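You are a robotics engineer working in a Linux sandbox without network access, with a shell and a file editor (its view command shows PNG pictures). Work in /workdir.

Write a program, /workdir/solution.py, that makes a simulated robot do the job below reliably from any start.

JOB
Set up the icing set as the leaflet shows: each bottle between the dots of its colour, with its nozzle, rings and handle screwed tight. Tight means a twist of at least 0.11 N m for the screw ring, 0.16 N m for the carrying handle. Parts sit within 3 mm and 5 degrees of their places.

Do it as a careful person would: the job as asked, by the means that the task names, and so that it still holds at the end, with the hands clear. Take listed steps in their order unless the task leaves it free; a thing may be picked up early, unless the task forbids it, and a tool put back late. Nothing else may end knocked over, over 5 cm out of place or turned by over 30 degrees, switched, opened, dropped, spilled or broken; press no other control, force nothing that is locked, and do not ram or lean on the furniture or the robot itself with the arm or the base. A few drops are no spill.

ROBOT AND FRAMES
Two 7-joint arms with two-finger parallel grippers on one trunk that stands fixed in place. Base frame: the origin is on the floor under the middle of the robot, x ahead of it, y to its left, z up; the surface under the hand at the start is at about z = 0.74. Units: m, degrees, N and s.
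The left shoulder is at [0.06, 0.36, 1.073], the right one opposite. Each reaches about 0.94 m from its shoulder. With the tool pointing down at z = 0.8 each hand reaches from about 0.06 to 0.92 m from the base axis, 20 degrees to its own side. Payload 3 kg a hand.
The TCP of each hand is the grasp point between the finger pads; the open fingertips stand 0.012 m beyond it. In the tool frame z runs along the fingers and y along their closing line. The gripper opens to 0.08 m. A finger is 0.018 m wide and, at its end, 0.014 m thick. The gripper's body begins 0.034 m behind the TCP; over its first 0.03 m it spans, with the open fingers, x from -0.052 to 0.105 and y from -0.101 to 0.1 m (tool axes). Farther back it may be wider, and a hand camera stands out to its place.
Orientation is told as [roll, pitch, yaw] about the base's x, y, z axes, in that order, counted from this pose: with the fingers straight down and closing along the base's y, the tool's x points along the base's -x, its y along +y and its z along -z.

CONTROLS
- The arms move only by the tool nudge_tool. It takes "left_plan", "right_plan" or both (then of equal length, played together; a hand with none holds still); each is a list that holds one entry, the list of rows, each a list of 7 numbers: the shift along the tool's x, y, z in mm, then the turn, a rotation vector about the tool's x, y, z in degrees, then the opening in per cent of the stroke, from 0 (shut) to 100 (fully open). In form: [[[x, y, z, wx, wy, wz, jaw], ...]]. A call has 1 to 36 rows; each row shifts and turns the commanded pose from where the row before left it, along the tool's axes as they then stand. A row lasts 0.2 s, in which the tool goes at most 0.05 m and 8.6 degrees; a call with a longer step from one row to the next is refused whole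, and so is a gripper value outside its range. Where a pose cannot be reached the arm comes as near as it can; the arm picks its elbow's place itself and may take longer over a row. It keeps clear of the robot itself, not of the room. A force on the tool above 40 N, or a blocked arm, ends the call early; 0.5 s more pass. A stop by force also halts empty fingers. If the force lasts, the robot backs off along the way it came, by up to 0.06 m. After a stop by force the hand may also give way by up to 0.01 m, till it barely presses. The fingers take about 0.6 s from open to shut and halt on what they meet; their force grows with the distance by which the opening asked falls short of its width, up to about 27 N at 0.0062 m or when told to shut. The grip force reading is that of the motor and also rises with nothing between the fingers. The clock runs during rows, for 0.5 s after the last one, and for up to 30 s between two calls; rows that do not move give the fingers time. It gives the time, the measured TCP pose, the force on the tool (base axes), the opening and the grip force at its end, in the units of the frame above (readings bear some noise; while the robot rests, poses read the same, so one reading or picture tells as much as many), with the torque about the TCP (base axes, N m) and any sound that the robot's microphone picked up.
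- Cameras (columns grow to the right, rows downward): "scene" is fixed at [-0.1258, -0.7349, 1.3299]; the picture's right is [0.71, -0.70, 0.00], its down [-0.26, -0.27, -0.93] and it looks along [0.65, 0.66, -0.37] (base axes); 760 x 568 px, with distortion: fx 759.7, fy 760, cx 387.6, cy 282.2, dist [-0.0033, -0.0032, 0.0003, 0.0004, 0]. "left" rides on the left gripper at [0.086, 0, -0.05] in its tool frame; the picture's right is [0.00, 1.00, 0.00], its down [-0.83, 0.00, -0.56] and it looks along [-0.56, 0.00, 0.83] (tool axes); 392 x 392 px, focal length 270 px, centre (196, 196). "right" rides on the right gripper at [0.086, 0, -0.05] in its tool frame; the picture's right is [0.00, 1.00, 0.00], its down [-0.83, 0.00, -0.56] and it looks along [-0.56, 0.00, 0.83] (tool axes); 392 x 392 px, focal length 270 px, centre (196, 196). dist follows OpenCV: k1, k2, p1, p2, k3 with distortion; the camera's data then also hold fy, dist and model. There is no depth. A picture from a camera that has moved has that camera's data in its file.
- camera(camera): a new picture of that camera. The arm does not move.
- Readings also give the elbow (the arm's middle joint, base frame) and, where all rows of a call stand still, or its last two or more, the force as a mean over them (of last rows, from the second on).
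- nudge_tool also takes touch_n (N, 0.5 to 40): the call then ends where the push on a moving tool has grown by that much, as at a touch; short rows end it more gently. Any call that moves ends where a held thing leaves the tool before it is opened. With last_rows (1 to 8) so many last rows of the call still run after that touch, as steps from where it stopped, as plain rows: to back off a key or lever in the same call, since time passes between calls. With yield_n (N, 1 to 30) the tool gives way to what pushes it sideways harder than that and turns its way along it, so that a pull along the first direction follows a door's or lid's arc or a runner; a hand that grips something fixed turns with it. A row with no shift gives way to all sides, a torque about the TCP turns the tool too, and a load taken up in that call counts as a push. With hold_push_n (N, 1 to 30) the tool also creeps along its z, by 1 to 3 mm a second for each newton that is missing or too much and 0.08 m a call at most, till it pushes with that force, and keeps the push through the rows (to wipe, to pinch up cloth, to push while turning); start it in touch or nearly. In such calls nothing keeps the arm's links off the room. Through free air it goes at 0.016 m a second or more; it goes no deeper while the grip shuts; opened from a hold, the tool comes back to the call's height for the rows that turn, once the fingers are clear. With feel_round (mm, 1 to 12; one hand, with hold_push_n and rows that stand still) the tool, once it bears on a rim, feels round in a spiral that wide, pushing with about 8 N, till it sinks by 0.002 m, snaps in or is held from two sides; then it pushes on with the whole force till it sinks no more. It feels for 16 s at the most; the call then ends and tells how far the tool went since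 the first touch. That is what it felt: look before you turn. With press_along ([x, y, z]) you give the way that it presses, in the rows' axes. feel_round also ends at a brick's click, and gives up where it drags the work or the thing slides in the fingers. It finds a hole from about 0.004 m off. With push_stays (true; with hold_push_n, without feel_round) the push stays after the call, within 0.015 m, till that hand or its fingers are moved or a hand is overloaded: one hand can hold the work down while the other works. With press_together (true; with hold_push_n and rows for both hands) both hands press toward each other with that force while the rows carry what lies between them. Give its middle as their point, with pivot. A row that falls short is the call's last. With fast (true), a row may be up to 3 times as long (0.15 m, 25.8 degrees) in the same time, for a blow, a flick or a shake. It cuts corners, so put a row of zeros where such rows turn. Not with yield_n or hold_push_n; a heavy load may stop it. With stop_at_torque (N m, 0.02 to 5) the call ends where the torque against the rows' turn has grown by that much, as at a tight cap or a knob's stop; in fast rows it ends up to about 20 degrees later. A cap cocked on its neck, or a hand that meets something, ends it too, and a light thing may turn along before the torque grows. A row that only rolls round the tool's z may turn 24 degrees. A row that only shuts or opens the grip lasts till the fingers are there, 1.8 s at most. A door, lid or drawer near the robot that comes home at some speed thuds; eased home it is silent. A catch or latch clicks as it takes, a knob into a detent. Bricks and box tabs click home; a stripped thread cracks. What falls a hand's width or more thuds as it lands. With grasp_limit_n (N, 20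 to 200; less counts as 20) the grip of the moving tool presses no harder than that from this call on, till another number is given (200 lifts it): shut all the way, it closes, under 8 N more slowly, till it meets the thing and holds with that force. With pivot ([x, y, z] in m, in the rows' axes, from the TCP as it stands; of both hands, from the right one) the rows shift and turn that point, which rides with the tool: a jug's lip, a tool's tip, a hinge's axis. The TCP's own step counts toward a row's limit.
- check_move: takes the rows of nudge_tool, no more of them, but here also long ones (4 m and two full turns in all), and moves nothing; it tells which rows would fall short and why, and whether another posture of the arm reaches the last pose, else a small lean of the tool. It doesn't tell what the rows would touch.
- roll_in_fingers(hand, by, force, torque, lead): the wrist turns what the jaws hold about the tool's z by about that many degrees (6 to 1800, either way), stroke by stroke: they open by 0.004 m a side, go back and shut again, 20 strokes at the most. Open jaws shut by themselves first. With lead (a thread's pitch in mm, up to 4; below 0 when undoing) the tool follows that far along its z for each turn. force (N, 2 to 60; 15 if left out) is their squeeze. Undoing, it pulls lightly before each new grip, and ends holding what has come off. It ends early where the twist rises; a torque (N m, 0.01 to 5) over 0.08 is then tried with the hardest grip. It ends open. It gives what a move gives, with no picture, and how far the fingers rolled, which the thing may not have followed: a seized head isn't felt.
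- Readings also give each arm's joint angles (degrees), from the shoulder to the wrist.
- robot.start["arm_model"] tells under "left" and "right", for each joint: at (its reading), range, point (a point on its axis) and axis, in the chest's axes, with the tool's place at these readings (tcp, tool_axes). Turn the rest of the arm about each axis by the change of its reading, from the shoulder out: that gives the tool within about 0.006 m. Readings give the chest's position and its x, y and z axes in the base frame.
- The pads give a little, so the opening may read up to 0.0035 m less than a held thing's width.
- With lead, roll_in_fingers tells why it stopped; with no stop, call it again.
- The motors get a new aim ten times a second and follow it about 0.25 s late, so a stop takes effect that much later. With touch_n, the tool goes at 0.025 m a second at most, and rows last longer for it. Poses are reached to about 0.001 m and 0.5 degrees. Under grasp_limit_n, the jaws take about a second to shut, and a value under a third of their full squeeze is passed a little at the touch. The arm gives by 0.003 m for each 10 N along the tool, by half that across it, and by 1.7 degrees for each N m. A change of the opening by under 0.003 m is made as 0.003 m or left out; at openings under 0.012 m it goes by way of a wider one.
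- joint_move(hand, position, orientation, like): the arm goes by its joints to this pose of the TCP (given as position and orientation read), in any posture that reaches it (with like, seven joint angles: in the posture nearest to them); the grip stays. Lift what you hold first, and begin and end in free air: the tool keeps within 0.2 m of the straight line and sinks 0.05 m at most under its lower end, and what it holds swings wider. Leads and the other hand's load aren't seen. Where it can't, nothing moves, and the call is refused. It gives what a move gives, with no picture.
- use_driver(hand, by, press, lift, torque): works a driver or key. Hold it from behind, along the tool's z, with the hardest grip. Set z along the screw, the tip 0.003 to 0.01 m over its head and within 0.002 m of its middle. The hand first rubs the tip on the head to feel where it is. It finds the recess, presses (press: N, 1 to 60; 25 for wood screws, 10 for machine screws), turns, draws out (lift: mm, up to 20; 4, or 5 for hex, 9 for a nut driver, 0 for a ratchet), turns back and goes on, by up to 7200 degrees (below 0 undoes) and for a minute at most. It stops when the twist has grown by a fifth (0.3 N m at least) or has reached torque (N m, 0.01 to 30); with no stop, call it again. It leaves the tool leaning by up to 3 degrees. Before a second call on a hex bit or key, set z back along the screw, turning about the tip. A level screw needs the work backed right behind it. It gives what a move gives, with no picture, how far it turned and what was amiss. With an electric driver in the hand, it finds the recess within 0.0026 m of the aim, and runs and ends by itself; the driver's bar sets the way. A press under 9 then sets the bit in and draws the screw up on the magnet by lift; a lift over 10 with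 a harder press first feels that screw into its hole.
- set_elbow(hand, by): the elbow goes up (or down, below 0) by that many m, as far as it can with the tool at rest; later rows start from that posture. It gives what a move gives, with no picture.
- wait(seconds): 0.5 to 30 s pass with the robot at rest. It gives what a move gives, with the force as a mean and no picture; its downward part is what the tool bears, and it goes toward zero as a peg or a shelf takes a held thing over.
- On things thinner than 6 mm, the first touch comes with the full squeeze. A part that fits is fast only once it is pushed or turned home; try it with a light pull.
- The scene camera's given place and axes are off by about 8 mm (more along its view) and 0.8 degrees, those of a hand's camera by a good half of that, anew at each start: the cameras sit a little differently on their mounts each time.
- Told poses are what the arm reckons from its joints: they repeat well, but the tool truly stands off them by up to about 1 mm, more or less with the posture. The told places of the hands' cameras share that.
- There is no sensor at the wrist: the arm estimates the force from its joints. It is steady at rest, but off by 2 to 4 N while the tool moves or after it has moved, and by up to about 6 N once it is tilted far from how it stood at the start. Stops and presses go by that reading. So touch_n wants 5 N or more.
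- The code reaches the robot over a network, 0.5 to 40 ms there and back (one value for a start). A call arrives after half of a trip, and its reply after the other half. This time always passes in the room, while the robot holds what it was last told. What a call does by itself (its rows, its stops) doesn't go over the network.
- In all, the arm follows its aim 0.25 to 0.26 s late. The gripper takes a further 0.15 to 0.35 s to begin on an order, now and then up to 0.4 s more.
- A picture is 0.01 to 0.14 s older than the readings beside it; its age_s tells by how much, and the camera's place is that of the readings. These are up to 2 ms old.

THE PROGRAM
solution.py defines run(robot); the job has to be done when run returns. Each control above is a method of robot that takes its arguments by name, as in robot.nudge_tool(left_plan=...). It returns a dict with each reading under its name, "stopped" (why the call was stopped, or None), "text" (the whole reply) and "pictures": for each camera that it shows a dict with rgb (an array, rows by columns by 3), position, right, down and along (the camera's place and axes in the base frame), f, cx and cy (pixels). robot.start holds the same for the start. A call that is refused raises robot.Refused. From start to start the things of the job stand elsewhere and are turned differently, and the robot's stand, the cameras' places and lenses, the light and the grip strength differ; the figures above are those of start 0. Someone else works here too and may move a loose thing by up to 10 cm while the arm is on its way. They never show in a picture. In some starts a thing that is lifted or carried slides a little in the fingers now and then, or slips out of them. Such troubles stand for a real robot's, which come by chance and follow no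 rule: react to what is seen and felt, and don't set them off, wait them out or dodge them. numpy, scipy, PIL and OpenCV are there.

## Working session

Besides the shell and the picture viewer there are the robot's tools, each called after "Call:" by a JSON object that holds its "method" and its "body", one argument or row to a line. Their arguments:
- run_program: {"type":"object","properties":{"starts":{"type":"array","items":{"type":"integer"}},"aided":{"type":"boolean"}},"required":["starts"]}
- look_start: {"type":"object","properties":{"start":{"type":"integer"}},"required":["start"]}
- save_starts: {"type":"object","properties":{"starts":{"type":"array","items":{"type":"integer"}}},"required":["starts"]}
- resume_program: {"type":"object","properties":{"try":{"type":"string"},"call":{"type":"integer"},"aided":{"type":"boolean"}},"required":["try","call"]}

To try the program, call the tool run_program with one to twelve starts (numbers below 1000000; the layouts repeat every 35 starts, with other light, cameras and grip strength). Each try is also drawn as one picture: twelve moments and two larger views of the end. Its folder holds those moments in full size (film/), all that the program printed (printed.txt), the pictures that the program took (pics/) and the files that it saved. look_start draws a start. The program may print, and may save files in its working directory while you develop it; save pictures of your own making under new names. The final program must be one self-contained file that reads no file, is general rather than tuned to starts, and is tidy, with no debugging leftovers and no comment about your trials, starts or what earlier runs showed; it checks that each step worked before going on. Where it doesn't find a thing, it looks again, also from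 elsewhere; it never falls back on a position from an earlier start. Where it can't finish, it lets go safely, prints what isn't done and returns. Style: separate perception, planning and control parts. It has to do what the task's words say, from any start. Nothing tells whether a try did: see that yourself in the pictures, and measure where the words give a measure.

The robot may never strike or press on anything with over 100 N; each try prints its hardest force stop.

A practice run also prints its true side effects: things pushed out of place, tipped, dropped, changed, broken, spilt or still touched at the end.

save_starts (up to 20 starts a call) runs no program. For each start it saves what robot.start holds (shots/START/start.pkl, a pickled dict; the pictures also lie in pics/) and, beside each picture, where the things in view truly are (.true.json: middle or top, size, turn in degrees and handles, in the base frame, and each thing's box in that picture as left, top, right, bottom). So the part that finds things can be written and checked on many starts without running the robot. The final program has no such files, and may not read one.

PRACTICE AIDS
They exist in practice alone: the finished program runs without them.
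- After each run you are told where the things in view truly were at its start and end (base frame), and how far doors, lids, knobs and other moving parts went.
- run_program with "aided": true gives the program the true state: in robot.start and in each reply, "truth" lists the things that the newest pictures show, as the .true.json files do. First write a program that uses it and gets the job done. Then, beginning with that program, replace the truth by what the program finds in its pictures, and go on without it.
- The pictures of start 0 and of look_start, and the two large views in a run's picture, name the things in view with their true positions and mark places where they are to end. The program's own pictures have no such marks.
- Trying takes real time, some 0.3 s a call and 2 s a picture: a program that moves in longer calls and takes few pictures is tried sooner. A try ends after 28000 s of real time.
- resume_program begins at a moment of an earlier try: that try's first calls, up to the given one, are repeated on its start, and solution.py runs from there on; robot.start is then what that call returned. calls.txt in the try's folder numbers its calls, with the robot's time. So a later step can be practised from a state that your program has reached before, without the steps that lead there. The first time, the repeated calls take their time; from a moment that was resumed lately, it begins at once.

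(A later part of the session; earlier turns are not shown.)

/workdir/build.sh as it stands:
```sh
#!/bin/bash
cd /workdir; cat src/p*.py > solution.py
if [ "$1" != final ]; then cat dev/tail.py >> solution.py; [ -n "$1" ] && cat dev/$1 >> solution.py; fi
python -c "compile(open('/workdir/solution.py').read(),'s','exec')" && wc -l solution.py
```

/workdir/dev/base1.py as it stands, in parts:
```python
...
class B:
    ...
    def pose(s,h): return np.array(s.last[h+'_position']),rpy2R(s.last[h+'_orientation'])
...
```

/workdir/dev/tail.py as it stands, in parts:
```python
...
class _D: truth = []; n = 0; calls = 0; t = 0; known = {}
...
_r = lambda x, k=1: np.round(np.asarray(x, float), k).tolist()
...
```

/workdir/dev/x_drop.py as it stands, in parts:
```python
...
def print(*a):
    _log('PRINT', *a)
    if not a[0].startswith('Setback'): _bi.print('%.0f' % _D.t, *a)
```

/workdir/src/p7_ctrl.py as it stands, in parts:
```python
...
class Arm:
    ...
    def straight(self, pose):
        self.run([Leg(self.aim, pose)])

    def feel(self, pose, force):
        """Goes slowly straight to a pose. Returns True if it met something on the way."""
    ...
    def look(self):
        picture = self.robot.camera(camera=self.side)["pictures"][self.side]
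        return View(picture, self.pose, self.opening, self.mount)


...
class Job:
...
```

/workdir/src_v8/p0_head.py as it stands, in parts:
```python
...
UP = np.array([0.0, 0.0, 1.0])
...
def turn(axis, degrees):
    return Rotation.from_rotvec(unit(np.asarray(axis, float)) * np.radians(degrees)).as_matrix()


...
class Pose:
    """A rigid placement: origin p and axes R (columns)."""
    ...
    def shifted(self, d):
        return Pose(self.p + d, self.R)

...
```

Call:
{"method": "run_program", "body": {
  "starts": [103,104,105,106,107,108,109,110,111,112],
  "aided": true
}}

```text
start 103: the program ran to its end; ended at 718 s after 219 calls; force stops 0; side effects: none; picture: runs/029_start103/film.png
truly, at the start (base frame, m): marble caddy middle [0.59, 0.091, 0.764], turned 160.0 degrees; chocolate icing bottle middle [0.711, 0.34, 0.789], turned -47.0 degrees; silver star nozzle middle [0.765, -0.212, 0.767], turned -115.0 degrees; pink icing bottle middle [0.723, 0.259, 0.789], turned 146.0 degrees; gold round nozzle middle [0.811, -0.112, 0.767], turned -115.0 degrees; green icing bottle middle [0.536, 0.301, 0.789], turned -116.0 degrees; blue leaf nozzle middle [0.788, -0.162, 0.767], turned -115.0 degrees; screw ring middle [0.609, -0.066, 0.747], turned -98.0 degrees; screw ring middle [0.54, -0.138, 0.747], turned -103.0 degrees; screw ring middle [0.623, -0.158, 0.747], turned -112.0 degrees; carrying handle middle [0.741, -0.265, 0.824], turned -115.0 degrees; icing set leaflet middle [0.886, 0.17, 0.873], turned -90.0 degrees; nozzle rack middle [0.776, -0.189, 0.753], turned -115.0 degrees
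truly, at the end (base frame, m): marble caddy middle [0.59, 0.091, 0.764], turned 160.0 degrees; chocolate icing bottle middle [0.626, 0.048, 0.799], turned -52.0 degrees; silver star nozzle middle [0.626, 0.048, 0.861], turned -126.0 degrees; pink icing bottle middle [0.609, 0.144, 0.799], turned 71.0 degrees; gold round nozzle middle [0.609, 0.144, 0.861], turned -74.0 degrees; green icing bottle middle [0.535, 0.081, 0.799], turned -171.0 degrees; blue leaf nozzle middle [0.535, 0.081, 0.861], turned -74.0 degrees; screw ring middle [0.609, 0.144, 0.846], turned -122.0 degrees; screw ring middle [0.535, 0.081, 0.846], turned -110.0 degrees; screw ring middle [0.626, 0.048, 0.846], turned -147.0 degrees; carrying handle middle [0.59, 0.091, 0.845], turned -78.0 degrees
424 Setback: stopped in row 5 (left hand): the held thing left the tool; the commanded pose is now the measured one.
718 The icing set is assembled.
sim 718 real 1264 calls 219 views 49

start 104: the program ran to its end; ended at 674 s after 187 calls; force stops 0; side effects: none; picture: runs/029_start104/film.png
truly, at the start (base frame, m): marble caddy middle [0.52, 0.224, 0.764], turned 179.0 degrees; chocolate icing bottle middle [0.562, 0.498, 0.789], turned -85.0 degrees; silver star nozzle middle [0.743, 0.035, 0.767], turned -81.0 degrees; pink icing bottle middle [0.727, 0.382, 0.789], turned 109.0 degrees; gold round nozzle middle [0.727, 0.144, 0.767], turned -81.0 degrees; green icing bottle middle [0.745, 0.276, 0.789], turned -99.0 degrees; blue leaf nozzle middle [0.735, 0.09, 0.767], turned -81.0 degrees; screw ring middle [0.64, 0.081, 0.747], turned -107.0 degrees; screw ring middle [0.542, 0.066, 0.747], turned -90.0 degrees; screw ring middle [0.656, -0.087, 0.747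], turned -79.0 degrees; carrying handle middle [0.752, -0.022, 0.824], turned -81.0 degrees; nozzle rack middle [0.74, 0.06, 0.753], turned -81.0 degrees
truly, at the end (base frame, m): marble caddy middle [0.52, 0.224, 0.764], turned 179.0 degrees; chocolate icing bottle middle [0.568, 0.195, 0.799], turned -120.0 degrees; silver star nozzle middle [0.568, 0.195, 0.861], turned -120.0 degrees; pink icing bottle middle [0.522, 0.279, 0.799], turned 90.0 degrees; gold round nozzle middle [0.522, 0.28, 0.861], turned -65.0 degrees; green icing bottle middle [0.472, 0.196, 0.799], turned -151.0 degrees; blue leaf nozzle middle [0.471, 0.196, 0.861], turned -83.0 degrees; screw ring middle [0.472, 0.196, 0.846], turned -106.0 degrees; screw ring middle [0.521, 0.279, 0.846], turned -95.0 degrees; screw ring middle [0.568, 0.195, 0.846], turned -50.0 degrees; carrying handle middle [0.52, 0.224, 0.845], turned -51.0 degrees
674 The icing set is assembled.
sim 674 real 1199 calls 187 views 43

start 105: the program ran to its end; ended at 751 s after 221 calls; force stops 0; side effects: none; picture: runs/029_start105/film.png
truly, at the start (base frame, m): marble caddy middle [0.558, 0.251, 0.764], turned -98.0 degrees; chocolate icing bottle middle [0.751, 0.538, 0.789], turned 71.0 degrees; silver star nozzle middle [0.73, -0.03, 0.767], turned -90.0 degrees; pink icing bottle middle [0.702, 0.339, 0.789], turned -92.0 degrees; gold round nozzle middle [0.73, 0.08, 0.767], turned -90.0 degrees; green icing bottle middle [0.531, 0.454, 0.789], turned 160.0 degrees; blue leaf nozzle middle [0.73, 0.025, 0.767], turned -90.0 degrees; screw ring middle [0.599, 0.081, 0.747], turned 47.0 degrees; screw ring middle [0.511, 0.079, 0.747], turned -75.0 degrees; screw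 ring middle [0.659, 0.037, 0.747], turned -73.0 degrees; carrying handle middle [0.671, -0.088, 0.754], turned 8.0 degrees; nozzle rack middle [0.73, -0.005, 0.753], turned -90.0 degrees
truly, at the end (base frame, m): marble caddy middle [0.558, 0.251, 0.764], turned -98.0 degrees; chocolate icing bottle middle [0.593, 0.295, 0.799], turned 52.0 degrees; silver star nozzle middle [0.593, 0.296, 0.861], turned -61.0 degrees; pink icing bottle middle [0.503, 0.259, 0.799], turned -99.0 degrees; gold round nozzle middle [0.503, 0.258, 0.861], turned -111.0 degrees; green icing bottle middle [0.579, 0.2, 0.799], turned 112.0 degrees; blue leaf nozzle middle [0.58, 0.199, 0.861], turned -41.0 degrees; screw ring middle [0.579, 0.2, 0.846], turned 42.0 degrees; screw ring middle [0.503, 0.259, 0.846], turned -94.0 degrees; screw ring middle [0.593, 0.295, 0.846], turned -105.0 degrees; carrying handle middle [0.558, 0.251, 0.845], turned 27.0 degrees
751 The icing set is assembled.
sim 751 real 1333 calls 221 views 47

start 106: the program ran to its end; ended at 369 s after 165 calls; force stops 5, the hardest at 46 N; side effects: none; picture: runs/029_start106/film.png
truly, at the start (base frame, m): marble caddy middle [0.567, 0.215, 0.764], turned 95.0 degrees; chocolate icing bottle middle [0.51, 0.466, 0.789], turned -53.0 degrees; silver star nozzle middle [0.676, -0.076, 0.767], turned -91.0 degrees; pink icing bottle middle [0.672, 0.405, 0.789], turned -69.0 degrees; gold round nozzle middle [0.678, 0.034, 0.767], turned -91.0 degrees; green icing bottle middle [0.501, 0.382, 0.789], turned -125.0 degrees; blue leaf nozzle middle [0.677, -0.021, 0.767], turned -91.0 degrees; screw ring middle [0.569, 0.071, 0.747], turned -71.0 degrees; screw ring middle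 [0.475, -0.018, 0.747], turned -88.0 degrees; screw ring middle [0.596, -0.037, 0.747], turned -70.0 degrees; carrying handle middle [0.675, -0.134, 0.824], turned -91.0 degrees; icing set leaflet middle [0.843, 0.301, 0.873], turned -83.0 degrees; nozzle rack middle [0.676, -0.051, 0.753], turned -91.0 degrees
truly, at the end (base frame, m): marble caddy middle [0.567, 0.215, 0.764], turned 95.0 degrees; chocolate icing bottle middle [0.543, 0.164, 0.799], turned -24.0 degrees; silver star nozzle middle [0.543, 0.164, 0.861], turned -125.0 degrees; pink icing bottle middle [0.623, 0.22, 0.799], turned -175.0 degrees; green icing bottle middle [0.44, 0.022, 0.789], turned -52.0 degrees; blue leaf nozzle middle [0.44, 0.023, 0.851], turned -44.0 degrees; screw ring middle [0.623, 0.22, 0.846], turned -46.0 degrees; screw ring middle [0.44, 0.022, 0.842], turned -90.0 degrees; screw ring middle [0.596, -0.037, 0.747], turned -70.0 degrees; carrying handle middle [0.675, -0.134, 0.824], turned -91.0 degrees
341 Setback: the green bottle was not where it had been.
346 Setback: stopped in row 14 (left hand): the force on the tool passed its limit at 46 N (the readings are from after the stop); the commanded pose is now the measured one.
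350 Setback: stopped in row 5 (left hand): the force on the tool passed its limit at 40 N (the readings are from after the stop); the commanded pose is now the measured one.
354 Setback: stopped in row 5 (left hand): the force on the tool passed its limit at 40 N (the readings are from after the stop); the commanded pose is now the measured one.
358 Setback: stopped in row 5 (left hand): the force on the tool passed its limit at 40 N (the readings are from after the stop); the commanded pose is now the measured one.
361 Setback: stopped in row 5 (left hand): the force on the tool passed its limit at 40 N (the readings are from after the stop); the commanded pose is now the measured one.
369 Not done: the green bottle has no tight ring; the chocolate bottle has no tight ring; the handle is not tight on the caddy.
sim 369 real 678 calls 165 views 37

start 107: the program ran to its end; ended at 725 s after 220 calls; force stops 0; side effects: none; picture: runs/029_start107/film.png
truly, at the start (base frame, m): marble caddy middle [0.598, 0.048, 0.764], turned -91.0 degrees; chocolate icing bottle middle [0.63, 0.328, 0.789], turned -57.0 degrees; silver star nozzle middle [0.664, -0.203, 0.767], turned -88.0 degrees; pink icing bottle middle [0.655, 0.24, 0.789], turned -74.0 degrees; gold round nozzle middle [0.66, -0.093, 0.767], turned -88.0 degrees; green icing bottle middle [0.487, 0.198, 0.789], turned -158.0 degrees; blue leaf nozzle middle [0.662, -0.148, 0.767], turned -88.0 degrees; screw ring middle [0.462, -0.115, 0.747], turned -156.0 degrees; screw ring middle [0.524, -0.09, 0.747], turned -62.0 degrees; screw ring middle [0.566, -0.261, 0.747], turned -85.0 degrees; carrying handle middle [0.665, -0.261, 0.824], turned -88.0 degrees; icing set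 leaflet middle [0.832, 0.143, 0.873], turned -85.0 degrees; nozzle rack middle [0.663, -0.178, 0.753], turned -88.0 degrees
truly, at the end (base frame, m): marble caddy middle [0.598, 0.048, 0.764], turned -91.0 degrees; chocolate icing bottle middle [0.627, 0.097, 0.799], turned -31.0 degrees; silver star nozzle middle [0.627, 0.097, 0.861], turned -109.0 degrees; pink icing bottle middle [0.542, 0.049, 0.799], turned -91.0 degrees; gold round nozzle middle [0.542, 0.049, 0.861], turned -70.0 degrees; green icing bottle middle [0.625, 0.0, 0.799], turned -150.0 degrees; blue leaf nozzle middle [0.625, -0.001, 0.861], turned -67.0 degrees; screw ring middle [0.625, 0.0, 0.846], turned -161.0 degrees; screw ring middle [0.542, 0.049, 0.846], turned -47.0 degrees; screw ring middle [0.627, 0.097, 0.846], turned -78.0 degrees; carrying handle middle [0.598, 0.048, 0.845], turned -58.0 degrees
434 Setback: the fingers did not close on the ring.
726 The icing set is assembled.
sim 726 real 1228 calls 220 views 48

start 108: the program ran to its end; ended at 759 s after 224 calls; force stops 0; side effects: none; picture: runs/029_start108/film.png
truly, at the start (base frame, m): marble caddy middle [0.62, 0.167, 0.764], turned 2.0 degrees; chocolate icing bottle middle [0.698, 0.422, 0.789], turned -66.0 degrees; silver star nozzle middle [0.694, -0.171, 0.767], turned -94.0 degrees; pink icing bottle middle [0.696, 0.346, 0.789], turned -100.0 degrees; gold round nozzle middle [0.701, -0.061, 0.767], turned -94.0 degrees; green icing bottle middle [0.451, 0.266, 0.789], turned -124.0 degrees; blue leaf nozzle middle [0.698, -0.116, 0.767], turned -94.0 degrees; screw ring middle [0.576, 0.018, 0.747], turned -66.0 degrees; screw ring middle [0.585, -0.067, 0.747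], turned -121.0 degrees; screw ring middle [0.552, -0.159, 0.747], turned -118.0 degrees; carrying handle middle [0.711, -0.232, 0.762], turned -85.0 degrees; icing set leaflet middle [0.844, 0.256, 0.873], turned -91.0 degrees; nozzle rack middle [0.696, -0.146, 0.753], turned -94.0 degrees
truly, at the end (base frame, m): marble caddy middle [0.62, 0.167, 0.764], turned 2.0 degrees; chocolate icing bottle middle [0.57, 0.193, 0.799], turned -118.0 degrees; silver star nozzle middle [0.569, 0.193, 0.861], turned -54.0 degrees; pink icing bottle middle [0.622, 0.111, 0.799], turned -88.0 degrees; gold round nozzle middle [0.622, 0.111, 0.861], turned -75.0 degrees; green icing bottle middle [0.667, 0.197, 0.799], turned -147.0 degrees; blue leaf nozzle middle [0.667, 0.197, 0.861], turned -113.0 degrees; screw ring middle [0.622, 0.111, 0.846], turned -74.0 degrees; screw ring middle [0.667, 0.197, 0.846], turned -116.0 degrees; screw ring middle [0.57, 0.193, 0.846], turned -114.0 degrees; carrying handle middle [0.62, 0.167, 0.845], turned 127.0 degrees
759 The icing set is assembled.
sim 759 real 1367 calls 224 views 48

start 109: the program ran to its end; ended at 769 s after 241 calls; force stops 0; side effects: none; picture: runs/029_start109/film.png
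truly, at the start (base frame, m): marble caddy middle [0.609, 0.094, 0.764], turned -94.0 degrees; chocolate icing bottle middle [0.536, 0.376, 0.789], turned -153.0 degrees; silver star nozzle middle [0.777, -0.126, 0.767], turned -94.0 degrees; pink icing bottle middle [0.636, 0.272, 0.789], turned 26.0 degrees; gold round nozzle middle [0.785, -0.016, 0.767], turned -94.0 degrees; green icing bottle middle [0.51, 0.282, 0.789], turned -114.0 degrees; blue leaf nozzle middle [0.781, -0.071, 0.767], turned -94.0 degrees; screw ring middle [0.53, -0.116, 0.747], turned -10.0 degrees; screw ring middle [0.641, -0.153, 0.747], turned 155.0 degrees; screw ring middle [0.696, -0.141, 0.747], turned -94.0 degrees; carrying handle middle [0.777, -0.169, 0.759], turned 52.0 degrees; icing set leaflet middle [0.876, 0.245, 0.873], turned -93.0 degrees; nozzle rack middle [0.779, -0.101, 0.753], turned -94.0 degrees
truly, at the end (base frame, m): marble caddy middle [0.609, 0.094, 0.764], turned -95.0 degrees; chocolate icing bottle middle [0.64, 0.141, 0.799], turned -124.0 degrees; silver star nozzle middle [0.641, 0.141, 0.861], turned -44.0 degrees; pink icing bottle middle [0.553, 0.099, 0.799], turned -7.0 degrees; gold round nozzle middle [0.552, 0.099, 0.861], turned -57.0 degrees; green icing bottle middle [0.633, 0.044, 0.799], turned -63.0 degrees; blue leaf nozzle middle [0.632, 0.043, 0.861], turned -83.0 degrees; screw ring middle [0.553, 0.099, 0.846], turned -6.0 degrees; screw ring middle [0.64, 0.141, 0.846], turned -178.0 degrees; screw ring middle [0.633, 0.044, 0.846], turned -54.0 degrees; carrying handle middle [0.609, 0.094, 0.845], turned 139.0 degrees
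79 Setback: stopped in row 3 (left hand): the held thing left the tool; the commanded pose is now the measured one.
769 The icing set is assembled.
sim 769 real 1288 calls 241 views 54

start 110: the program ran to its end; ended at 862 s after 282 calls; force stops 0; side effects: none; picture: runs/029_start110/film.png
truly, at the start (base frame, m): marble caddy middle [0.627, 0.105, 0.764], turned 108.0 degrees; chocolate icing bottle middle [0.74, 0.383, 0.789], turned 122.0 degrees; silver star nozzle middle [0.784, -0.191, 0.767], turned -89.0 degrees; pink icing bottle middle [0.749, 0.3, 0.789], turned -118.0 degrees; gold round nozzle middle [0.782, -0.081, 0.767], turned -89.0 degrees; green icing bottle middle [0.624, 0.282, 0.789], turned 48.0 degrees; blue leaf nozzle middle [0.783, -0.136, 0.767], turned -89.0 degrees; screw ring middle [0.679, -0.082, 0.747], turned -96.0 degrees; screw ring middle [0.701, -0.137, 0.747], turned 99.0 degrees; screw ring middle [0.582, -0.174, 0.747], turned -61.0 degrees; carrying handle middle [0.785, -0.249, 0.824], turned -89.0 degrees; icing set leaflet middle [0.939, 0.161, 0.873], turned -93.0 degrees; nozzle rack middle [0.784, -0.166, 0.753], turned -89.0 degrees
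truly, at the end (base frame, m): marble caddy middle [0.627, 0.105, 0.764], turned 108.0 degrees; chocolate icing bottle middle [0.615, 0.05, 0.799], turned 77.0 degrees; silver star nozzle middle [0.615, 0.05, 0.861], turned 61.0 degrees; pink icing bottle middle [0.68, 0.122, 0.799], turned -161.0 degrees; gold round nozzle middle [0.681, 0.123, 0.861], turned -68.0 degrees; green icing bottle middle [0.585, 0.142, 0.799], turned 49.0 degrees; blue leaf nozzle middle [0.585, 0.141, 0.861], turned -59.0 degrees; screw ring middle [0.68, 0.122, 0.846], turned 59.0 degrees; screw ring middle [0.585, 0.142, 0.846], turned 155.0 degrees; screw ring middle [0.615, 0.05, 0.846], turned -61.0 degrees; carrying handle middle [0.627, 0.105, 0.845], turned -50.0 degrees
226 Setback: stopped in row 10 (left hand): the held thing left the tool; the commanded pose is now the measured one.
681 Setback: stopped in row 4 (right hand): the held thing left the tool; the commanded pose is now the measured one.
862 The icing set is assembled.
sim 862 real 1481 calls 282 views 58

start 111: the program ran to its end; ended at 827 s after 251 calls; force stops 0; side effects: none; picture: runs/029_start111/film.png
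truly, at the start (base frame, m): marble caddy middle [0.621, 0.107, 0.764], turned 101.0 degrees; chocolate icing bottle middle [0.617, 0.36, 0.789], turned 157.0 degrees; silver star nozzle middle [0.705, -0.18, 0.767], turned -112.0 degrees; pink icing bottle middle [0.659, 0.277, 0.789], turned -121.0 degrees; gold round nozzle middle [0.747, -0.078, 0.767], turned -112.0 degrees; green icing bottle middle [0.476, 0.267, 0.789], turned -105.0 degrees; blue leaf nozzle middle [0.726, -0.129, 0.767], turned -112.0 degrees; screw ring middle [0.471, -0.014, 0.747], turned -79.0 degrees; screw ring middle [0.481, -0.118, 0.747], turned 74.0 degrees; screw ring middle [0.506, -0.238, 0.747], turned -125.0 degrees; carrying handle middle [0.683, -0.233, 0.824], turned -112.0 degrees; icing set leaflet middle [0.867, 0.288, 0.873], turned -89.0 degrees; nozzle rack middle [0.714, -0.157, 0.753], turned -112.0 degrees
truly, at the end (base frame, m): marble caddy middle [0.621, 0.107, 0.764], turned 101.0 degrees; chocolate icing bottle middle [0.602, 0.054, 0.799], turned 70.0 degrees; silver star nozzle middle [0.601, 0.054, 0.861], turned -144.0 degrees; pink icing bottle middle [0.676, 0.117, 0.799], turned -169.0 degrees; gold round nozzle middle [0.676, 0.117, 0.861], turned -27.0 degrees; green icing bottle middle [0.584, 0.149, 0.799], turned -49.0 degrees; blue leaf nozzle middle [0.584, 0.149, 0.861], turned -61.0 degrees; screw ring middle [0.676, 0.117, 0.846], turned -76.0 degrees; screw ring middle [0.584, 0.149, 0.846], turned 81.0 degrees; screw ring middle [0.602, 0.054, 0.846], turned -112.0 degrees; carrying handle middle [0.621, 0.107, 0.845], turned -92.0 degrees
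195 Setback: stopped in row 5 (right hand): the held thing left the tool; the commanded pose is now the measured one.
827 The icing set is assembled.
sim 827 real 1452 calls 251 views 52

start 112: the program ran to its end; ended at 689 s after 195 calls; force stops 0; side effects: none; picture: runs/029_start112/film.png
truly, at the start (base frame, m): marble caddy middle [0.648, 0.085, 0.764], turned 79.0 degrees; chocolate icing bottle middle [0.594, 0.416, 0.789], turned 30.0 degrees; silver star nozzle middle [0.745, -0.186, 0.767], turned -86.0 degrees; pink icing bottle middle [0.73, 0.32, 0.789], turned 145.0 degrees; gold round nozzle middle [0.737, -0.077, 0.767], turned -86.0 degrees; green icing bottle middle [0.601, 0.247, 0.789], turned 64.0 degrees; blue leaf nozzle middle [0.741, -0.132, 0.767], turned -86.0 degrees; screw ring middle [0.541, -0.077, 0.747], turned -115.0 degrees; screw ring middle [0.613, -0.109, 0.747], turned -87.0 degrees; screw ring middle [0.673, -0.218, 0.747], turned -84.0 degrees; carrying handle middle [0.749, -0.244, 0.824], turned -86.0 degrees; nozzle rack middle [0.743, -0.161, 0.753], turned -86.0 degrees; icing set leaflet middle [0.915, 0.135, 0.873], turned -94.0 degrees
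truly, at the end (base frame, m): marble caddy middle [0.648, 0.085, 0.764], turned 79.0 degrees; chocolate icing bottle middle [0.611, 0.043, 0.799], turned 47.0 degrees; silver star nozzle middle [0.611, 0.044, 0.861], turned 69.0 degrees; pink icing bottle middle [0.703, 0.075, 0.799], turned 80.0 degrees; gold round nozzle middle [0.703, 0.075, 0.861], turned -67.0 degrees; green icing bottle middle [0.63, 0.139, 0.799], turned 19.0 degrees; blue leaf nozzle middle [0.631, 0.138, 0.861], turned -68.0 degrees; screw ring middle [0.63, 0.139, 0.846], turned -110.0 degrees; screw ring middle [0.703, 0.075, 0.846], turned -81.0 degrees; screw ring middle [0.611, 0.043, 0.846], turned 1.0 degrees; carrying handle middle [0.648, 0.085, 0.845], turned -65.0 degrees
689 The icing set is assembled.
sim 689 real 1204 calls 195 views 43
```

```bash
cd /workdir; ./L 29 106 300 370 260 | cut -c1-260
```

```text
 300.9 #130 nudge l 1 [0.6219,0.2201,0.8558] [-0.0,-0.0,-86.0] F [-0.5,-1.7,-2.1] op 0.0462 
 302.2 #131 nudge l 4 [0.6218,0.2212,0.9567] [-0.0,-0.0,-86.0] F [0.3,-1.0,-1.1] op 0.0462 
 302.2 refit ring [34] sup 0.78 seen 0.78 moved [0.4,0.7,0.6] at [0.6221,0.22,0.8465] tilt 0.0 err [0.1,-0.0,0.5] tilt 0
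 302.2 == screw_ring green
 302.2 plan ring 0.2s (left,cost 0.34,[0.015,0.0,0.047,0.0],[0.475,-0.018,0.755],[0.49,0.05,22.88,47.23],[0.534,0.26,0.861],[0.4,-0.0,28.22,48.1])
 302.2 -- take ring
 304.9 #133 nudge l 9 [0.4752,-0.0182,0.8546] [0.0,0.0,-89.0] F [-0.8,-1.7,-1.9] op 0.0503 
 304.9 refit ring [35] sup 0.87 seen 1.00 moved [-0.6,0.4,-0.0] at [0.4748,-0.0179,0.7472] tilt 0.1 err [-0.2,0.1,0.2] tilt 0
 306.2 #135 nudge l 3 [0.4755,-0.0181,0.7951] [0.0,0.0,-89.0] F [0.3,0.3,-1.6] op 0.0474 
 309.5 #136 nudge l 14 {touch_n: 12} [0.475,-0.0174,0.7541] [0.0,0.0,-90.0] F [0.2,-2.4,-1.1] op 0.0474 
 311.2 #137 nudge l 1 [0.475,-0.0174,0.7542] [0.0,0.0,-90.0] F [0.3,-2.5,-0.9] op 0.0318 
 312.3 #138 nudge l 3 [0.4749,-0.0179,0.7844] [0.0,0.0,-90.0] F [0.0,1.5,-3.2] op 0.0318 
 312.3 -- insert
 317.8 #139 nudge l 22 [0.5348,0.2609,0.9064] [0.0,0.0,-60.0] F [1.0,-0.6,-2.8] op 0.0318 
 317.8 held ring 36 sup 0.70 base moved [0.1,-0.3,0.0] turn [0.0,1.2,0.0] at [0.5348,0.2602,0.8994] tilt 1.3 err [-0.2,-0.8,-0.6] tilt 0
 317.8 refit green bottle [36] sup 0.91 seen 0.45 moved [0.0,-0.4,0.2] at [0.5341,0.2596,0.7993] tilt 0.1 err [0.1,-1.4,0.3] tilt 0 yaw 0.4
 318.8 #141 nudge l 1 [0.5349,0.2602,0.9007] [0.0,-1.0,-60.0] F [0.6,0.6,-2.5] op 0.0318 
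 322.2 #142 nudge l 16 {touch_n: 6} [0.5348,0.26,0.8651] [0.0,-1.0,-60.0] F [-0.2,-0.9,-1.3] op 0.0318 STOP stopped in row 14 (left hand): TOUCH 
 322.2 TOUCH ring [0.7,-0.3,5.4]
 339.3 #143 nudge l 4 {hold_push_n: 8,feel_round: 4} [0.5379,0.2632,0.8628] [-2.0,-0.0,-61.0] F [-5.6,-1.3,4.0] op 0.0318 {the left tool went since the first touch: [0.0027,0.0032,-0.0025]}
 340.6 #144 nudge l 4 [0.5342,0.2603,0.9062] [1.0,-2.0,-60.0] F [-0.3,-0.3,-3.5] op 0.0318 
 340.6 TRUE green icing bottle [0.536,0.259,0.843] yaw -54.0 tilt 2 was [0.534,0.261,0.799]
 340.6 TRUE blue leaf nozzle [0.535,0.26,0.906] yaw -54.0 tilt 2 was [0.534,0.261,0.861]
 340.6 held ring 37 sup 0.60 base moved [-0.0,0.2,4.1] turn [0.1,0.3,-0.1] at [0.5347,0.2594,0.8951] tilt 0.6 err [-0.3,-0.6,-0.9] tilt 2
 340.6 refit green bottle [37] sup 0.24 seen 0.42 moved [2.5,-2.0,0.0] at [0.5366,0.2576,0.7994] tilt 0.1 err [0.6,-1.4,-43.6] tilt 2 yaw 1.9
 340.6 PRINT Setback: the green bottle was not where it had been.
 341.6 #146 nudge l 1 [0.5346,0.2602,0.9061] [1.0,-2.0,-60.0] F [-0.9,-0.4,-3.3] op 0.0318 
 341.6 -- put_aside
 343.0 #147 nudge l 4 [0.534,0.2604,0.9561] [1.0,-2.0,-60.0] F [1.7,-1.1,-5.5] op 0.0318 
 343.0 == set_down
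 346.5 #148 nudge l 15 [0.4477,0.0208,0.8518] [2.0,-1.0,-90.0] F [0.1,-0.9,-0.4] op 0.0318 STOP stopped in row 14 (left hand): the force on the tool passed its limit at 46 N (the readings are from after the stop); the commanded pose is now the measured one {st
 346.5 PRINT Setback: stopped in row 14 (left hand): the force on the tool passed its limit at 46 N (the readings are from after the stop); the commanded pose is now the measured one.
 347.2 #149 nudge l 1 [0.4475,0.021,0.8518] [2.0,-1.0,-90.0] F [0.4,-1.9,-1.4] op 0.0318 {stops so far: 1,the hardest at 46 N}
 347.2 -- put_aside
 348.6 #150 nudge l 4 [0.4469,0.0213,0.9014] [2.0,-1.0,-90.0] F [1.1,0.7,-4.7] op 0.0318 {stops so far: 1,the hardest at 46 N}
 348.6 == set_down
 350.3 #151 nudge l 6 [0.4464,0.0186,0.8493] [1.0,-2.0,-90.0] F [2.2,-0.3,-0.6] op 0.0318 STOP stopped in row 5 (left hand): the force on the tool passed its limit at 40 N (the readings are from after the stop); the commanded pose is now the measured one {stop
 350.3 PRINT Setback: stopped in row 5 (left hand): the force on the tool passed its limit at 40 N (the readings are from after the stop); the commanded pose is now the measured one.
 351.0 #152 nudge l 1 [0.4463,0.0187,0.8493] [1.0,-2.0,-90.0] F [2.3,-0.6,-1.8] op 0.0318 {stops so far: 2,the hardest at 46 N}
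 351.0 -- put_aside
 352.3 #153 nudge l 4 [0.4463,0.0193,0.8981] [1.0,-2.0,-90.0] F [0.4,-1.2,-4.0] op 0.0318 {stops so far: 2,the hardest at 46 N}
 352.3 == set_down
 353.9 #154 nudge l 6 [0.4445,0.0208,0.8494] [1.0,-2.0,-90.0] F [-3.1,-1.2,-1.1] op 0.0318 STOP stopped in row 5 (left hand): the force on the tool passed its limit at 40 N (the readings are from after the stop); the commanded pose is now the measured one {sto
 353.9 PRINT Setback: stopped in row 5 (left hand): the force on the tool passed its limit at 40 N (the readings are from after the stop); the commanded pose is now the measured one.
 354.6 #155 nudge l 1 [0.4446,0.0208,0.8494] [1.0,-2.0,-90.0] F [-2.4,-1.5,-2.2] op 0.0318 {stops so far: 3,the hardest at 46 N}
 354.6 -- put_aside
 355.9 #156 nudge l 4 [0.4442,0.0207,0.8994] [1.0,-2.0,-90.0] F [2.0,-0.4,-3.9] op 0.0318 {stops so far: 3,the hardest at 46 N}
 355.9 == set_down
 357.5 #157 nudge l 6 [0.4426,0.0197,0.8493] [1.0,-2.0,-90.0] F [-1.7,0.0,0.8] op 0.0318 STOP stopped in row 5 (left hand): the force on the tool passed its limit at 40 N (the readings are from after the stop); the commanded pose is now the measured one {stops
 357.5 PRINT Setback: stopped in row 5 (left hand): the force on the tool passed its limit at 40 N (the readings are from after the stop); the commanded pose is now the measured one.
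 358.3 #158 nudge l 1 [0.4426,0.0197,0.8493] [1.0,-2.0,-90.0] F [-1.3,0.0,-0.1] op 0.0318 {stops so far: 4,the hardest at 46 N}
 358.3 -- put_aside
 359.6 #159 nudge l 4 [0.4428,0.02,0.8988] [1.0,-2.0,-90.0] F [-0.8,-0.4,-3.1] op 0.0318 {stops so far: 4,the hardest at 46 N}
 359.6 == set_down
 361.2 #160 nudge l 6 [0.4424,0.02,0.8491] [1.0,-2.0,-90.0] F [0.2,2.2,-2.2] op 0.0322 STOP stopped in row 5 (left hand): the force on the tool passed its limit at 40 N (the readings are from after the stop); the commanded pose is now the measured one {stops s
 361.2 PRINT Setback: stopped in row 5 (left hand): the force on the tool passed its limit at 40 N (the readings are from after the stop); the commanded pose is now the measured one.
 362.2 #161 nudge l 36 {touch_n: 6} [0.4423,0.0198,0.8491] [1.0,-2.0,-90.0] F [0.4,1.9,-1.6] op 0.0322 STOP stopped in row 2 (left hand): TOUCH {stops so far: 5,the hardest at 46 N}
 363.6 #162 nudge l 1 [0.4423,0.0198,0.8491] [1.0,-2.0,-90.0] F [0.4,1.4,-2.7] op 0.047 {stops so far: 5,the hardest at 46 N}
 364.9 #163 nudge l 4 [0.4409,0.023,0.9489] [1.0,-2.0,-90.0] F [2.2,-0.7,-4.2] op 0.047 {stops so far: 5,the hardest at 46 N}
 366.9 #164 nudge l 7 [0.3899,0.2466,1.0147] [-0.0,-1.0,-45.0] F [-0.4,-2.2,-1.6] op 0.047 {stops so far: 5,the hardest at 46 N}
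 368.8 #165 nudge l 7 [0.3404,0.4702,1.0808] [0.0,0.0,-0.0] F [0.0,-1.2,-1.5] op 0.047 {stops so far: 5,the hardest at 46 N}
 368.8 PRINT Not done: the green bottle has no tight ring; the chocolate bottle has no tight ring; the handle is not tight on the caddy.
```

View /workdir/runs/029_start106/film.png

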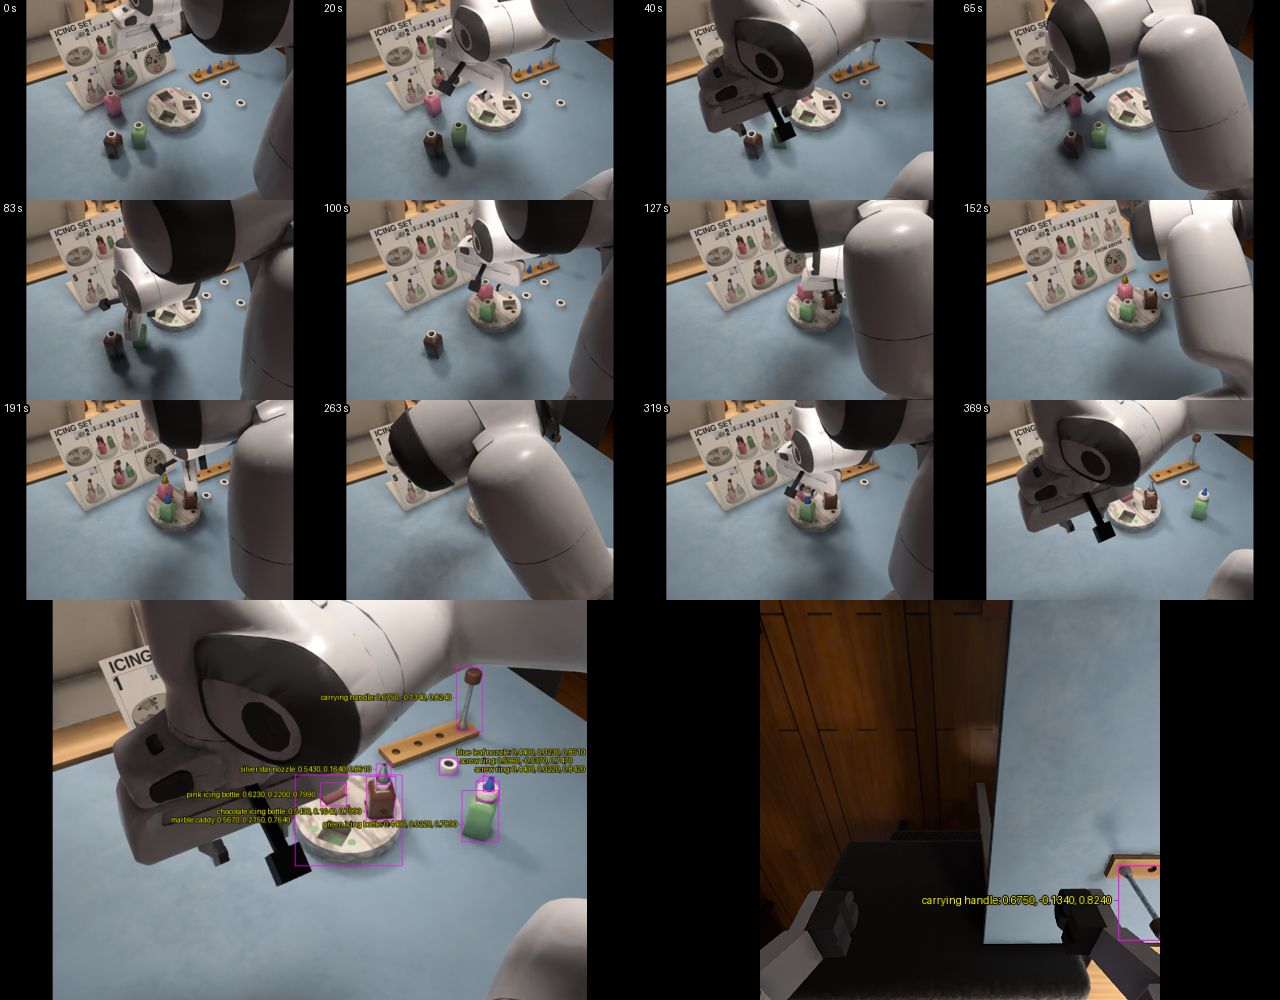

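```bash
cd /workdir; cat dev/mkres.py; grep -h "INSERTED ring" runs/02[39]_*/log.txt | awk '{print $NF}' | tr -d ']' | sort -n | awk '{a[NR]=$1} END{print NR, a[1], a[int(NR*.1)], a[int(NR/2)], a[int(NR*.9)], a[NR]}'; grep -h "TOUCH [a-z]* *[a-z]* \[" runs/0[12]*/log.txt | awk '{$1="";print}' | sort | head -60
```

```text
# mkres.py run start dump step colour : build a solution that takes up an earlier try at a scene dump and does one step
import sys,re,subprocess,pickle,numpy as np
run,start,dump=map(int,sys.argv[1:4]); step=sys.argv[4]; arg=sys.argv[5:]
d='/workdir/runs/%03d_start%d/'%(run,start); call=None; pos=None
for l in open(d+'log.txt'):
    m=re.search(r' #(\d+) ',l)
    if m: call=int(m[1])
    m=re.search(r' #\d+ nudge . .*?(\[[-\d., ]+\])',l)
    if m: pos=m[1]
    if 'DUMP %d '%dump in l: break
sc=pickle.load(open(d+'scene%02d.pkl'%dump,'rb'))
mounts={s:pickle.load(open(d+'mount_%s.pkl'%s,'rb')).tolist() for s in ('left','right')}
t=lambda p:p and (p[0].tolist(),p[1].tolist())
open('/workdir/dev/x_res.py','w').write('''
def _perform(s):
    sc = s.scene; f = lambda p: p and Pose(*p)
    sc.caddy, sc.leaflet, sc.table = f(%r), f(%r), np.array(%r)
    for p, (q, seated) in zip([sc.rack] + sc.parts, %r):
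        p.pose, p.seated = f(q), seated
        if q is None: p.last_seen = np.array(%s)
    for side, m in %r.items(): s.arms[side].mount = np.array(m)
    s.surveyed = True
    for ring in sc.rings:
        for c in COLOURS:
            if ring.seated and ring.pose.gap(sc.on_neck(c, RING_START))[0] < 0.02: s.ring_on[c] = ring; s.tight.add(ring)
    for k in range(6):
        any(s.attempt(s.prepare) for _ in range(3))
        if s.attempt(partial(s.%s, *%r)): return []
    return ['step']
Job.perform = _perform
'''%(t(sc['caddy']),t(sc['leaflet']),sc['table'].tolist(),[(t(q),s) for q,s in sc['parts']],pos,mounts,step,arg))
print('call',call); subprocess.run(['/workdir/build.sh','x_res.py'])
64 -2.3 -1.5 -0.9 2.1 2.7
 TOUCH blue nozzle [0.9, 0.2, 7.3]
 TOUCH blue nozzle [1.4, -0.3, 7.4]
 TOUCH chocolate bottle [0.2, -0.2, 23.7]
 TOUCH chocolate bottle [0.2, 0.1, 23.3]
 TOUCH chocolate bottle [0.2, 0.1, 3.4]
 TOUCH chocolate bottle [0.3, -0.3, 18.9]
 TOUCH chocolate bottle [0.3, -0.6, 24.1]
 TOUCH chocolate bottle [0.3, 0.6, 23.9]
 TOUCH chocolate bottle [0.4, 0.1, 6.5]
 TOUCH chocolate bottle [0.5, -0.3, 23.1]
 TOUCH chocolate bottle [0.5, 0.8, 26.3]
 TOUCH chocolate bottle [0.6, -0.4, 24.2]
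 TOUCH chocolate bottle [0.7, -0.4, 24.3]
 TOUCH chocolate bottle [0.8, -0.4, 23.7]
 TOUCH chocolate bottle [1.1, -0.2, 23.7]
 TOUCH chocolate bottle [1.1, 0.2, 6.2]
 TOUCH chocolate bottle [1.3, -0.4, 23.0]
 TOUCH gold nozzle [-0.1, -0.0, 6.6]
 TOUCH gold nozzle [-0.4, 0.3, 7.2]
 TOUCH gold nozzle [-0.5, 0.2, 6.6]
 TOUCH gold nozzle [0.2, -0.4, 7.3]
 TOUCH gold nozzle [0.5, -0.1, 7.6]
 TOUCH gold nozzle [0.6, -0.1, 6.8]
 TOUCH gold nozzle [0.9, -0.2, 7.0]
 TOUCH gold nozzle [0.9, -0.3, 7.4]
 TOUCH green bottle [-0.2, 0.5, 15.3]
 TOUCH green bottle [-0.4, 0.1, 23.8]
 TOUCH green bottle [-0.7, -0.1, 24.7]
 TOUCH green bottle [-0.7, -0.5, 23.9]
 TOUCH green bottle [0.0, 0.2, 6.0]
 TOUCH green bottle [0.1, -0.2, 24.1]
 TOUCH green bottle [0.1, 0.4, 23.8]
 TOUCH green bottle [0.2, -0.9, 23.5]
 TOUCH green bottle [0.3, -0.6, 23.5]
 TOUCH green bottle [0.3, 0.0, 24.0]
 TOUCH green bottle [0.4, -0.0, 30.0]
 TOUCH green bottle [0.4, -0.2, 24.9]
 TOUCH green bottle [0.4, 0.7, 23.9]
 TOUCH green bottle [0.5, -0.3, 23.8]
 TOUCH green bottle [0.5, 0.1, 25.2]
 TOUCH green bottle [0.6, -0.1, 24.2]
 TOUCH green bottle [0.8, -0.2, 23.4]
 TOUCH handle [-0.1, -0.4, 7.8]
 TOUCH handle [-1.0, -0.0, 4.3]
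 TOUCH handle [0.3, 0.1, 8.3]
 TOUCH handle [0.4, -0.1, 8.4]
 TOUCH handle [0.6, -0.4, 6.9]
 TOUCH handle [0.6, -0.6, 5.9]
 TOUCH handle [1.1, -0.4, 8.6]
 TOUCH handle [1.5, -0.3, 8.4]
 TOUCH pink bottle [-0.0, -0.2, 24.1]
 TOUCH pink bottle [-0.0, -0.8, 23.8]
 TOUCH pink bottle [-0.0, 0.0, 24.8]
 TOUCH pink bottle [-0.0, 0.1, 23.8]
 TOUCH pink bottle [-0.1, -0.9, 23.2]
 TOUCH pink bottle [-0.1, 1.0, 22.9]
 TOUCH pink bottle [-0.2, -0.5, 18.0]
 TOUCH pink bottle [-0.2, -0.7, 23.5]
 TOUCH pink bottle [-0.2, -0.8, 23.1]
 TOUCH pink bottle [-0.3, -0.4, 23.0]
```

```bash
cd /workdir; grep -H "TOUCH ring" runs/0[12]*/log.txt | cut -c1-100; echo; grep -h "INSERTED ring" runs/02[39]_*/log.txt | awk '{print $NF}' | tr -d ']' | sort -n | tr '\n' ' '; echo; grep -h "INSERTED handle" runs/02[39]_*/log.txt | awk '{print $NF}' | tr -d ']' | sort -n | tr '\n' ' '; echo; grep -h "held .* base moved" runs/02[39]_*/log.txt | sed 's/.*held \(.*\) [0-9]* sup \([0-9.]*\) base moved \(\[[^]]*\]\).*/\1 \2 \3/' | awk '{z=$NF; gsub(/\]/,"",z); if (z+0>2.2 || z+0<-2.2) print}' | sort | head -70
```

```text
runs/016_start25/log.txt: 230.3     TOUCH ring [0.0, -0.7, 3.2]
runs/018_start24/log.txt: 810.6     TOUCH ring [0.4, 0.4, 3.0]
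runs/019_start29/log.txt:1009.3     TOUCH ring [-0.2, 0.8, 2.8]
runs/019_start30/log.txt: 534.2     TOUCH ring [0.6, -0.9, 2.8]
runs/019_start32/log.txt:1289.5     TOUCH ring [0.1, -0.3, 2.7]
runs/022_start48/log.txt: 568.5     TOUCH ring [-0.4, 0.7, 3.4]
runs/022_start73/log.txt: 452.5     TOUCH ring [-0.0, 0.2, 3.4]
runs/022_start76/log.txt: 464.3     TOUCH ring [0.1, -0.2, 2.8]
runs/022_start97/log.txt: 409.1     TOUCH ring [0.4, 0.3, 3.9]
runs/022_start97/log.txt: 533.4     TOUCH ring [0.9, 0.0, 3.3]
runs/023_start82/log.txt: 467.2     TOUCH ring [0.5, -0.8, 2.9]
runs/023_start85/log.txt: 445.2     TOUCH ring [0.3, -0.2, 2.9]
runs/024_start96/log.txt:1589.0     TOUCH ring [-0.0, 0.1, 3.6]
runs/029_start106/log.txt: 322.2     TOUCH ring [0.7, -0.3, 5.4]

-2.3 -1.8 -1.7 -1.6 -1.6 -1.5 -1.4 -1.4 -1.4 -1.4 -1.3 -1.3 -1.3 -1.3 -1.3 -1.3 -1.2 -1.2 -1.2 -1.2 -1.1 -1.0 -1.0 -1.0 -1.0 -0.9 -0.9 -0.9 -0.9 -0.9 -0.9 -0.9 -0.8 -0.8 -0.8 -0.8 -0.8 -0.7 -0.7 -0.5 -0.4 -0.3 -0.2 -0.1 -0.0 0.1 0.1 0.5 1.4 1.5 1.6 1.6 1.8 1.8 1.9 2.0 2.1 2.2 2.4 2.5 2.5 2.6 2.6 2.7 
-1.5 -0.9 -0.9 -0.8 -0.8 -0.8 -0.7 -0.7 -0.7 -0.7 -0.6 -0.6 -0.6 -0.5 -0.5 -0.5 -0.5 -0.5 -0.3 -0.3 -0.1 
blue nozzle 0.65 [0.4, -0.0, -3.0]
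chocolate bottle 0.78 [0.5, 0.0, 6.4]
chocolate bottle 0.80 [-0.0, -0.6, 2.7]
gold nozzle 0.64 [-0.9, -0.1, 2.6]
green bottle 0.76 [0.7, 0.1, 4.5]
handle 0.79 [1.2, 1.0, -2.9]
handle 0.81 [-0.5, -0.6, 2.5]
handle 0.90 [0.2, 0.3, 2.6]
pink bottle 0.76 [-0.1, -0.4, 3.1]
ring 0.60 [-0.0, 0.2, 4.1]
ring 0.68 [-0.0, 0.3, 3.6]
```

```bash
cd /workdir; cat > dev/x_pull.py <<'EOF'

def _perform(s):
    arm = s.arms['left']; arm.jaw = 0.0
    def tell(what):
        arm.look()
        _bi.print(what, _r(arm.pose.p, 4), [(t['name'], t['centre']) for t in _D.truth if 'green' in t['name'] or ('screw' in t['name'] and t['centre'][2] > .8)])
    tell('at start')
    home = arm.aim
    arm.feel(home.shifted(0.012 * UP), 8); tell('pulled')
    arm.feel(home.shifted(-0.002 * UP), 6); tell('down again')
    for a in (30, 30, 60):
        arm.straight(arm.aim @ Pose(-a / 360 * 0.003 * UP, turn(UP, -a))); tell('turned back %d' % a)
        home = arm.aim
        arm.feel(home.shifted(0.012 * UP), 8); tell('pulled')
        arm.feel(home.shifted(-0.002 * UP), 6); tell('down again')
    return []
Job.perform = _perform
EOF
./build.sh x_pull.py; grep -n "" runs/029_start106/calls.txt | sed -n 142,145p | cut -c1-200
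```

```text
2428 solution.py
142:142 322.2 s nudge_tool
143:143 339.3 s nudge_tool
144:144 340.6 s nudge_tool
145:145 340.7 s camera
```

Call:
{"method": "resume_program", "body": {
  "try": "029_start106",
  "call": 143,
  "aided": true
}}

```text
start 106: the program ran to its end; ended at 359 s after 23 calls; force stops 0; side effects: icing ring pink is still touched; picture: runs/030_start106/film.png
truly, at the start (base frame, m): marble caddy middle [0.567, 0.215, 0.764], turned 95.0 degrees; chocolate icing bottle middle [0.51, 0.466, 0.789], turned -53.0 degrees; silver star nozzle middle [0.676, -0.076, 0.767], turned -91.0 degrees; pink icing bottle middle [0.672, 0.405, 0.789], turned -69.0 degrees; gold round nozzle middle [0.678, 0.034, 0.767], turned -91.0 degrees; green icing bottle middle [0.501, 0.382, 0.789], turned -125.0 degrees; blue leaf nozzle middle [0.677, -0.021, 0.767], turned -91.0 degrees; screw ring middle [0.569, 0.071, 0.747], turned -71.0 degrees; screw ring middle [0.475, -0.018, 0.747], turned -88.0 degrees; screw ring middle [0.596, -0.037, 0.747], turned -70.0 degrees; carrying handle middle [0.675, -0.134, 0.824], turned -91.0 degrees; icing set leaflet middle [0.843, 0.301, 0.873], turned -83.0 degrees; nozzle rack middle [0.676, -0.051, 0.753], turned -91.0 degrees
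truly, at the end (base frame, m): marble caddy middle [0.567, 0.215, 0.764], turned 95.0 degrees; chocolate icing bottle middle [0.544, 0.164, 0.799], turned -25.0 degrees; silver star nozzle middle [0.544, 0.164, 0.861], turned -121.0 degrees; pink icing bottle middle [0.623, 0.22, 0.799], turned -175.0 degrees; green icing bottle middle [0.534, 0.26, 0.799], turned -55.0 degrees; blue leaf nozzle middle [0.54, 0.263, 0.868], turned -15.0 degrees; screw ring middle [0.623, 0.22, 0.846], turned -46.0 degrees; screw ring middle [0.54, 0.263, 0.855], turned 59.0 degrees; screw ring middle [0.596, -0.037, 0.747], turned -70.0 degrees; carrying handle middle [0.675, -0.134, 0.824], turned -91.0 degrees; icing set leaflet middle [0.843, 0.301, 0.873], turned -83.0 degrees; nozzle rack middle [0.676, -0.051, 0.753], turned -91.0 degrees
at start [0.5378, 0.2633, 0.8625] [('green icing bottle', [0.536, 0.262, 0.8]), ('screw ring', [0.623, 0.22, 0.846]), ('screw ring', [0.538, 0.263, 0.853])]
pulled [0.5377, 0.2634, 0.8701] [('green icing bottle', [0.536, 0.262, 0.807]), ('screw ring', [0.623, 0.22, 0.846]), ('screw ring', [0.538, 0.263, 0.861])]
down again [0.5389, 0.263, 0.8657] [('green icing bottle', [0.535, 0.261, 0.8]), ('screw ring', [0.623, 0.22, 0.846]), ('screw ring', [0.539, 0.263, 0.856])]
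turned back 30 [0.5389, 0.2628, 0.8659] [('green icing bottle', [0.536, 0.261, 0.8]), ('screw ring', [0.623, 0.22, 0.846]), ('screw ring', [0.539, 0.263, 0.856])]
pulled [0.5387, 0.263, 0.8776] [('green icing bottle', [0.534, 0.26, 0.799]), ('screw ring', [0.623, 0.22, 0.846]), ('screw ring', [0.539, 0.263, 0.868])]
down again [0.5388, 0.2627, 0.8651] [('green icing bottle', [0.534, 0.26, 0.799]), ('screw ring', [0.623, 0.22, 0.846]), ('screw ring', [0.539, 0.263, 0.855])]
turned back 30 [0.5391, 0.2627, 0.8653] [('green icing bottle', [0.534, 0.26, 0.799]), ('screw ring', [0.623, 0.22, 0.846]), ('screw ring', [0.539, 0.263, 0.855])]
pulled [0.5391, 0.263, 0.8775] [('green icing bottle', [0.534, 0.26, 0.799]), ('screw ring', [0.623, 0.22, 0.846]), ('screw ring', [0.539, 0.263, 0.868])]
down again [0.539, 0.2628, 0.865] [('green icing bottle', [0.534, 0.26, 0.799]), ('screw ring', [0.623, 0.22, 0.846]), ('screw ring', [0.539, 0.263, 0.855])]
turned back 60 [0.5394, 0.263, 0.866] [('green icing bottle', [0.534, 0.26, 0.799]), ('screw ring', [0.623, 0.22, 0.846]), ('screw ring', [0.54, 0.263, 0.856])]
pulled [0.5392, 0.2629, 0.8775] [('green icing bottle', [0.534, 0.26, 0.799]), ('screw ring', [0.623, 0.22, 0.846]), ('screw ring', [0.539, 0.263, 0.868])]
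down again [0.5393, 0.2628, 0.8652] [('green icing bottle', [0.534, 0.26, 0.799]), ('screw ring', [0.623, 0.22, 0.846]), ('screw ring', [0.54, 0.263, 0.855])]
359 The icing set is assembled.
sim 359 real 59 calls 23 views 12
```

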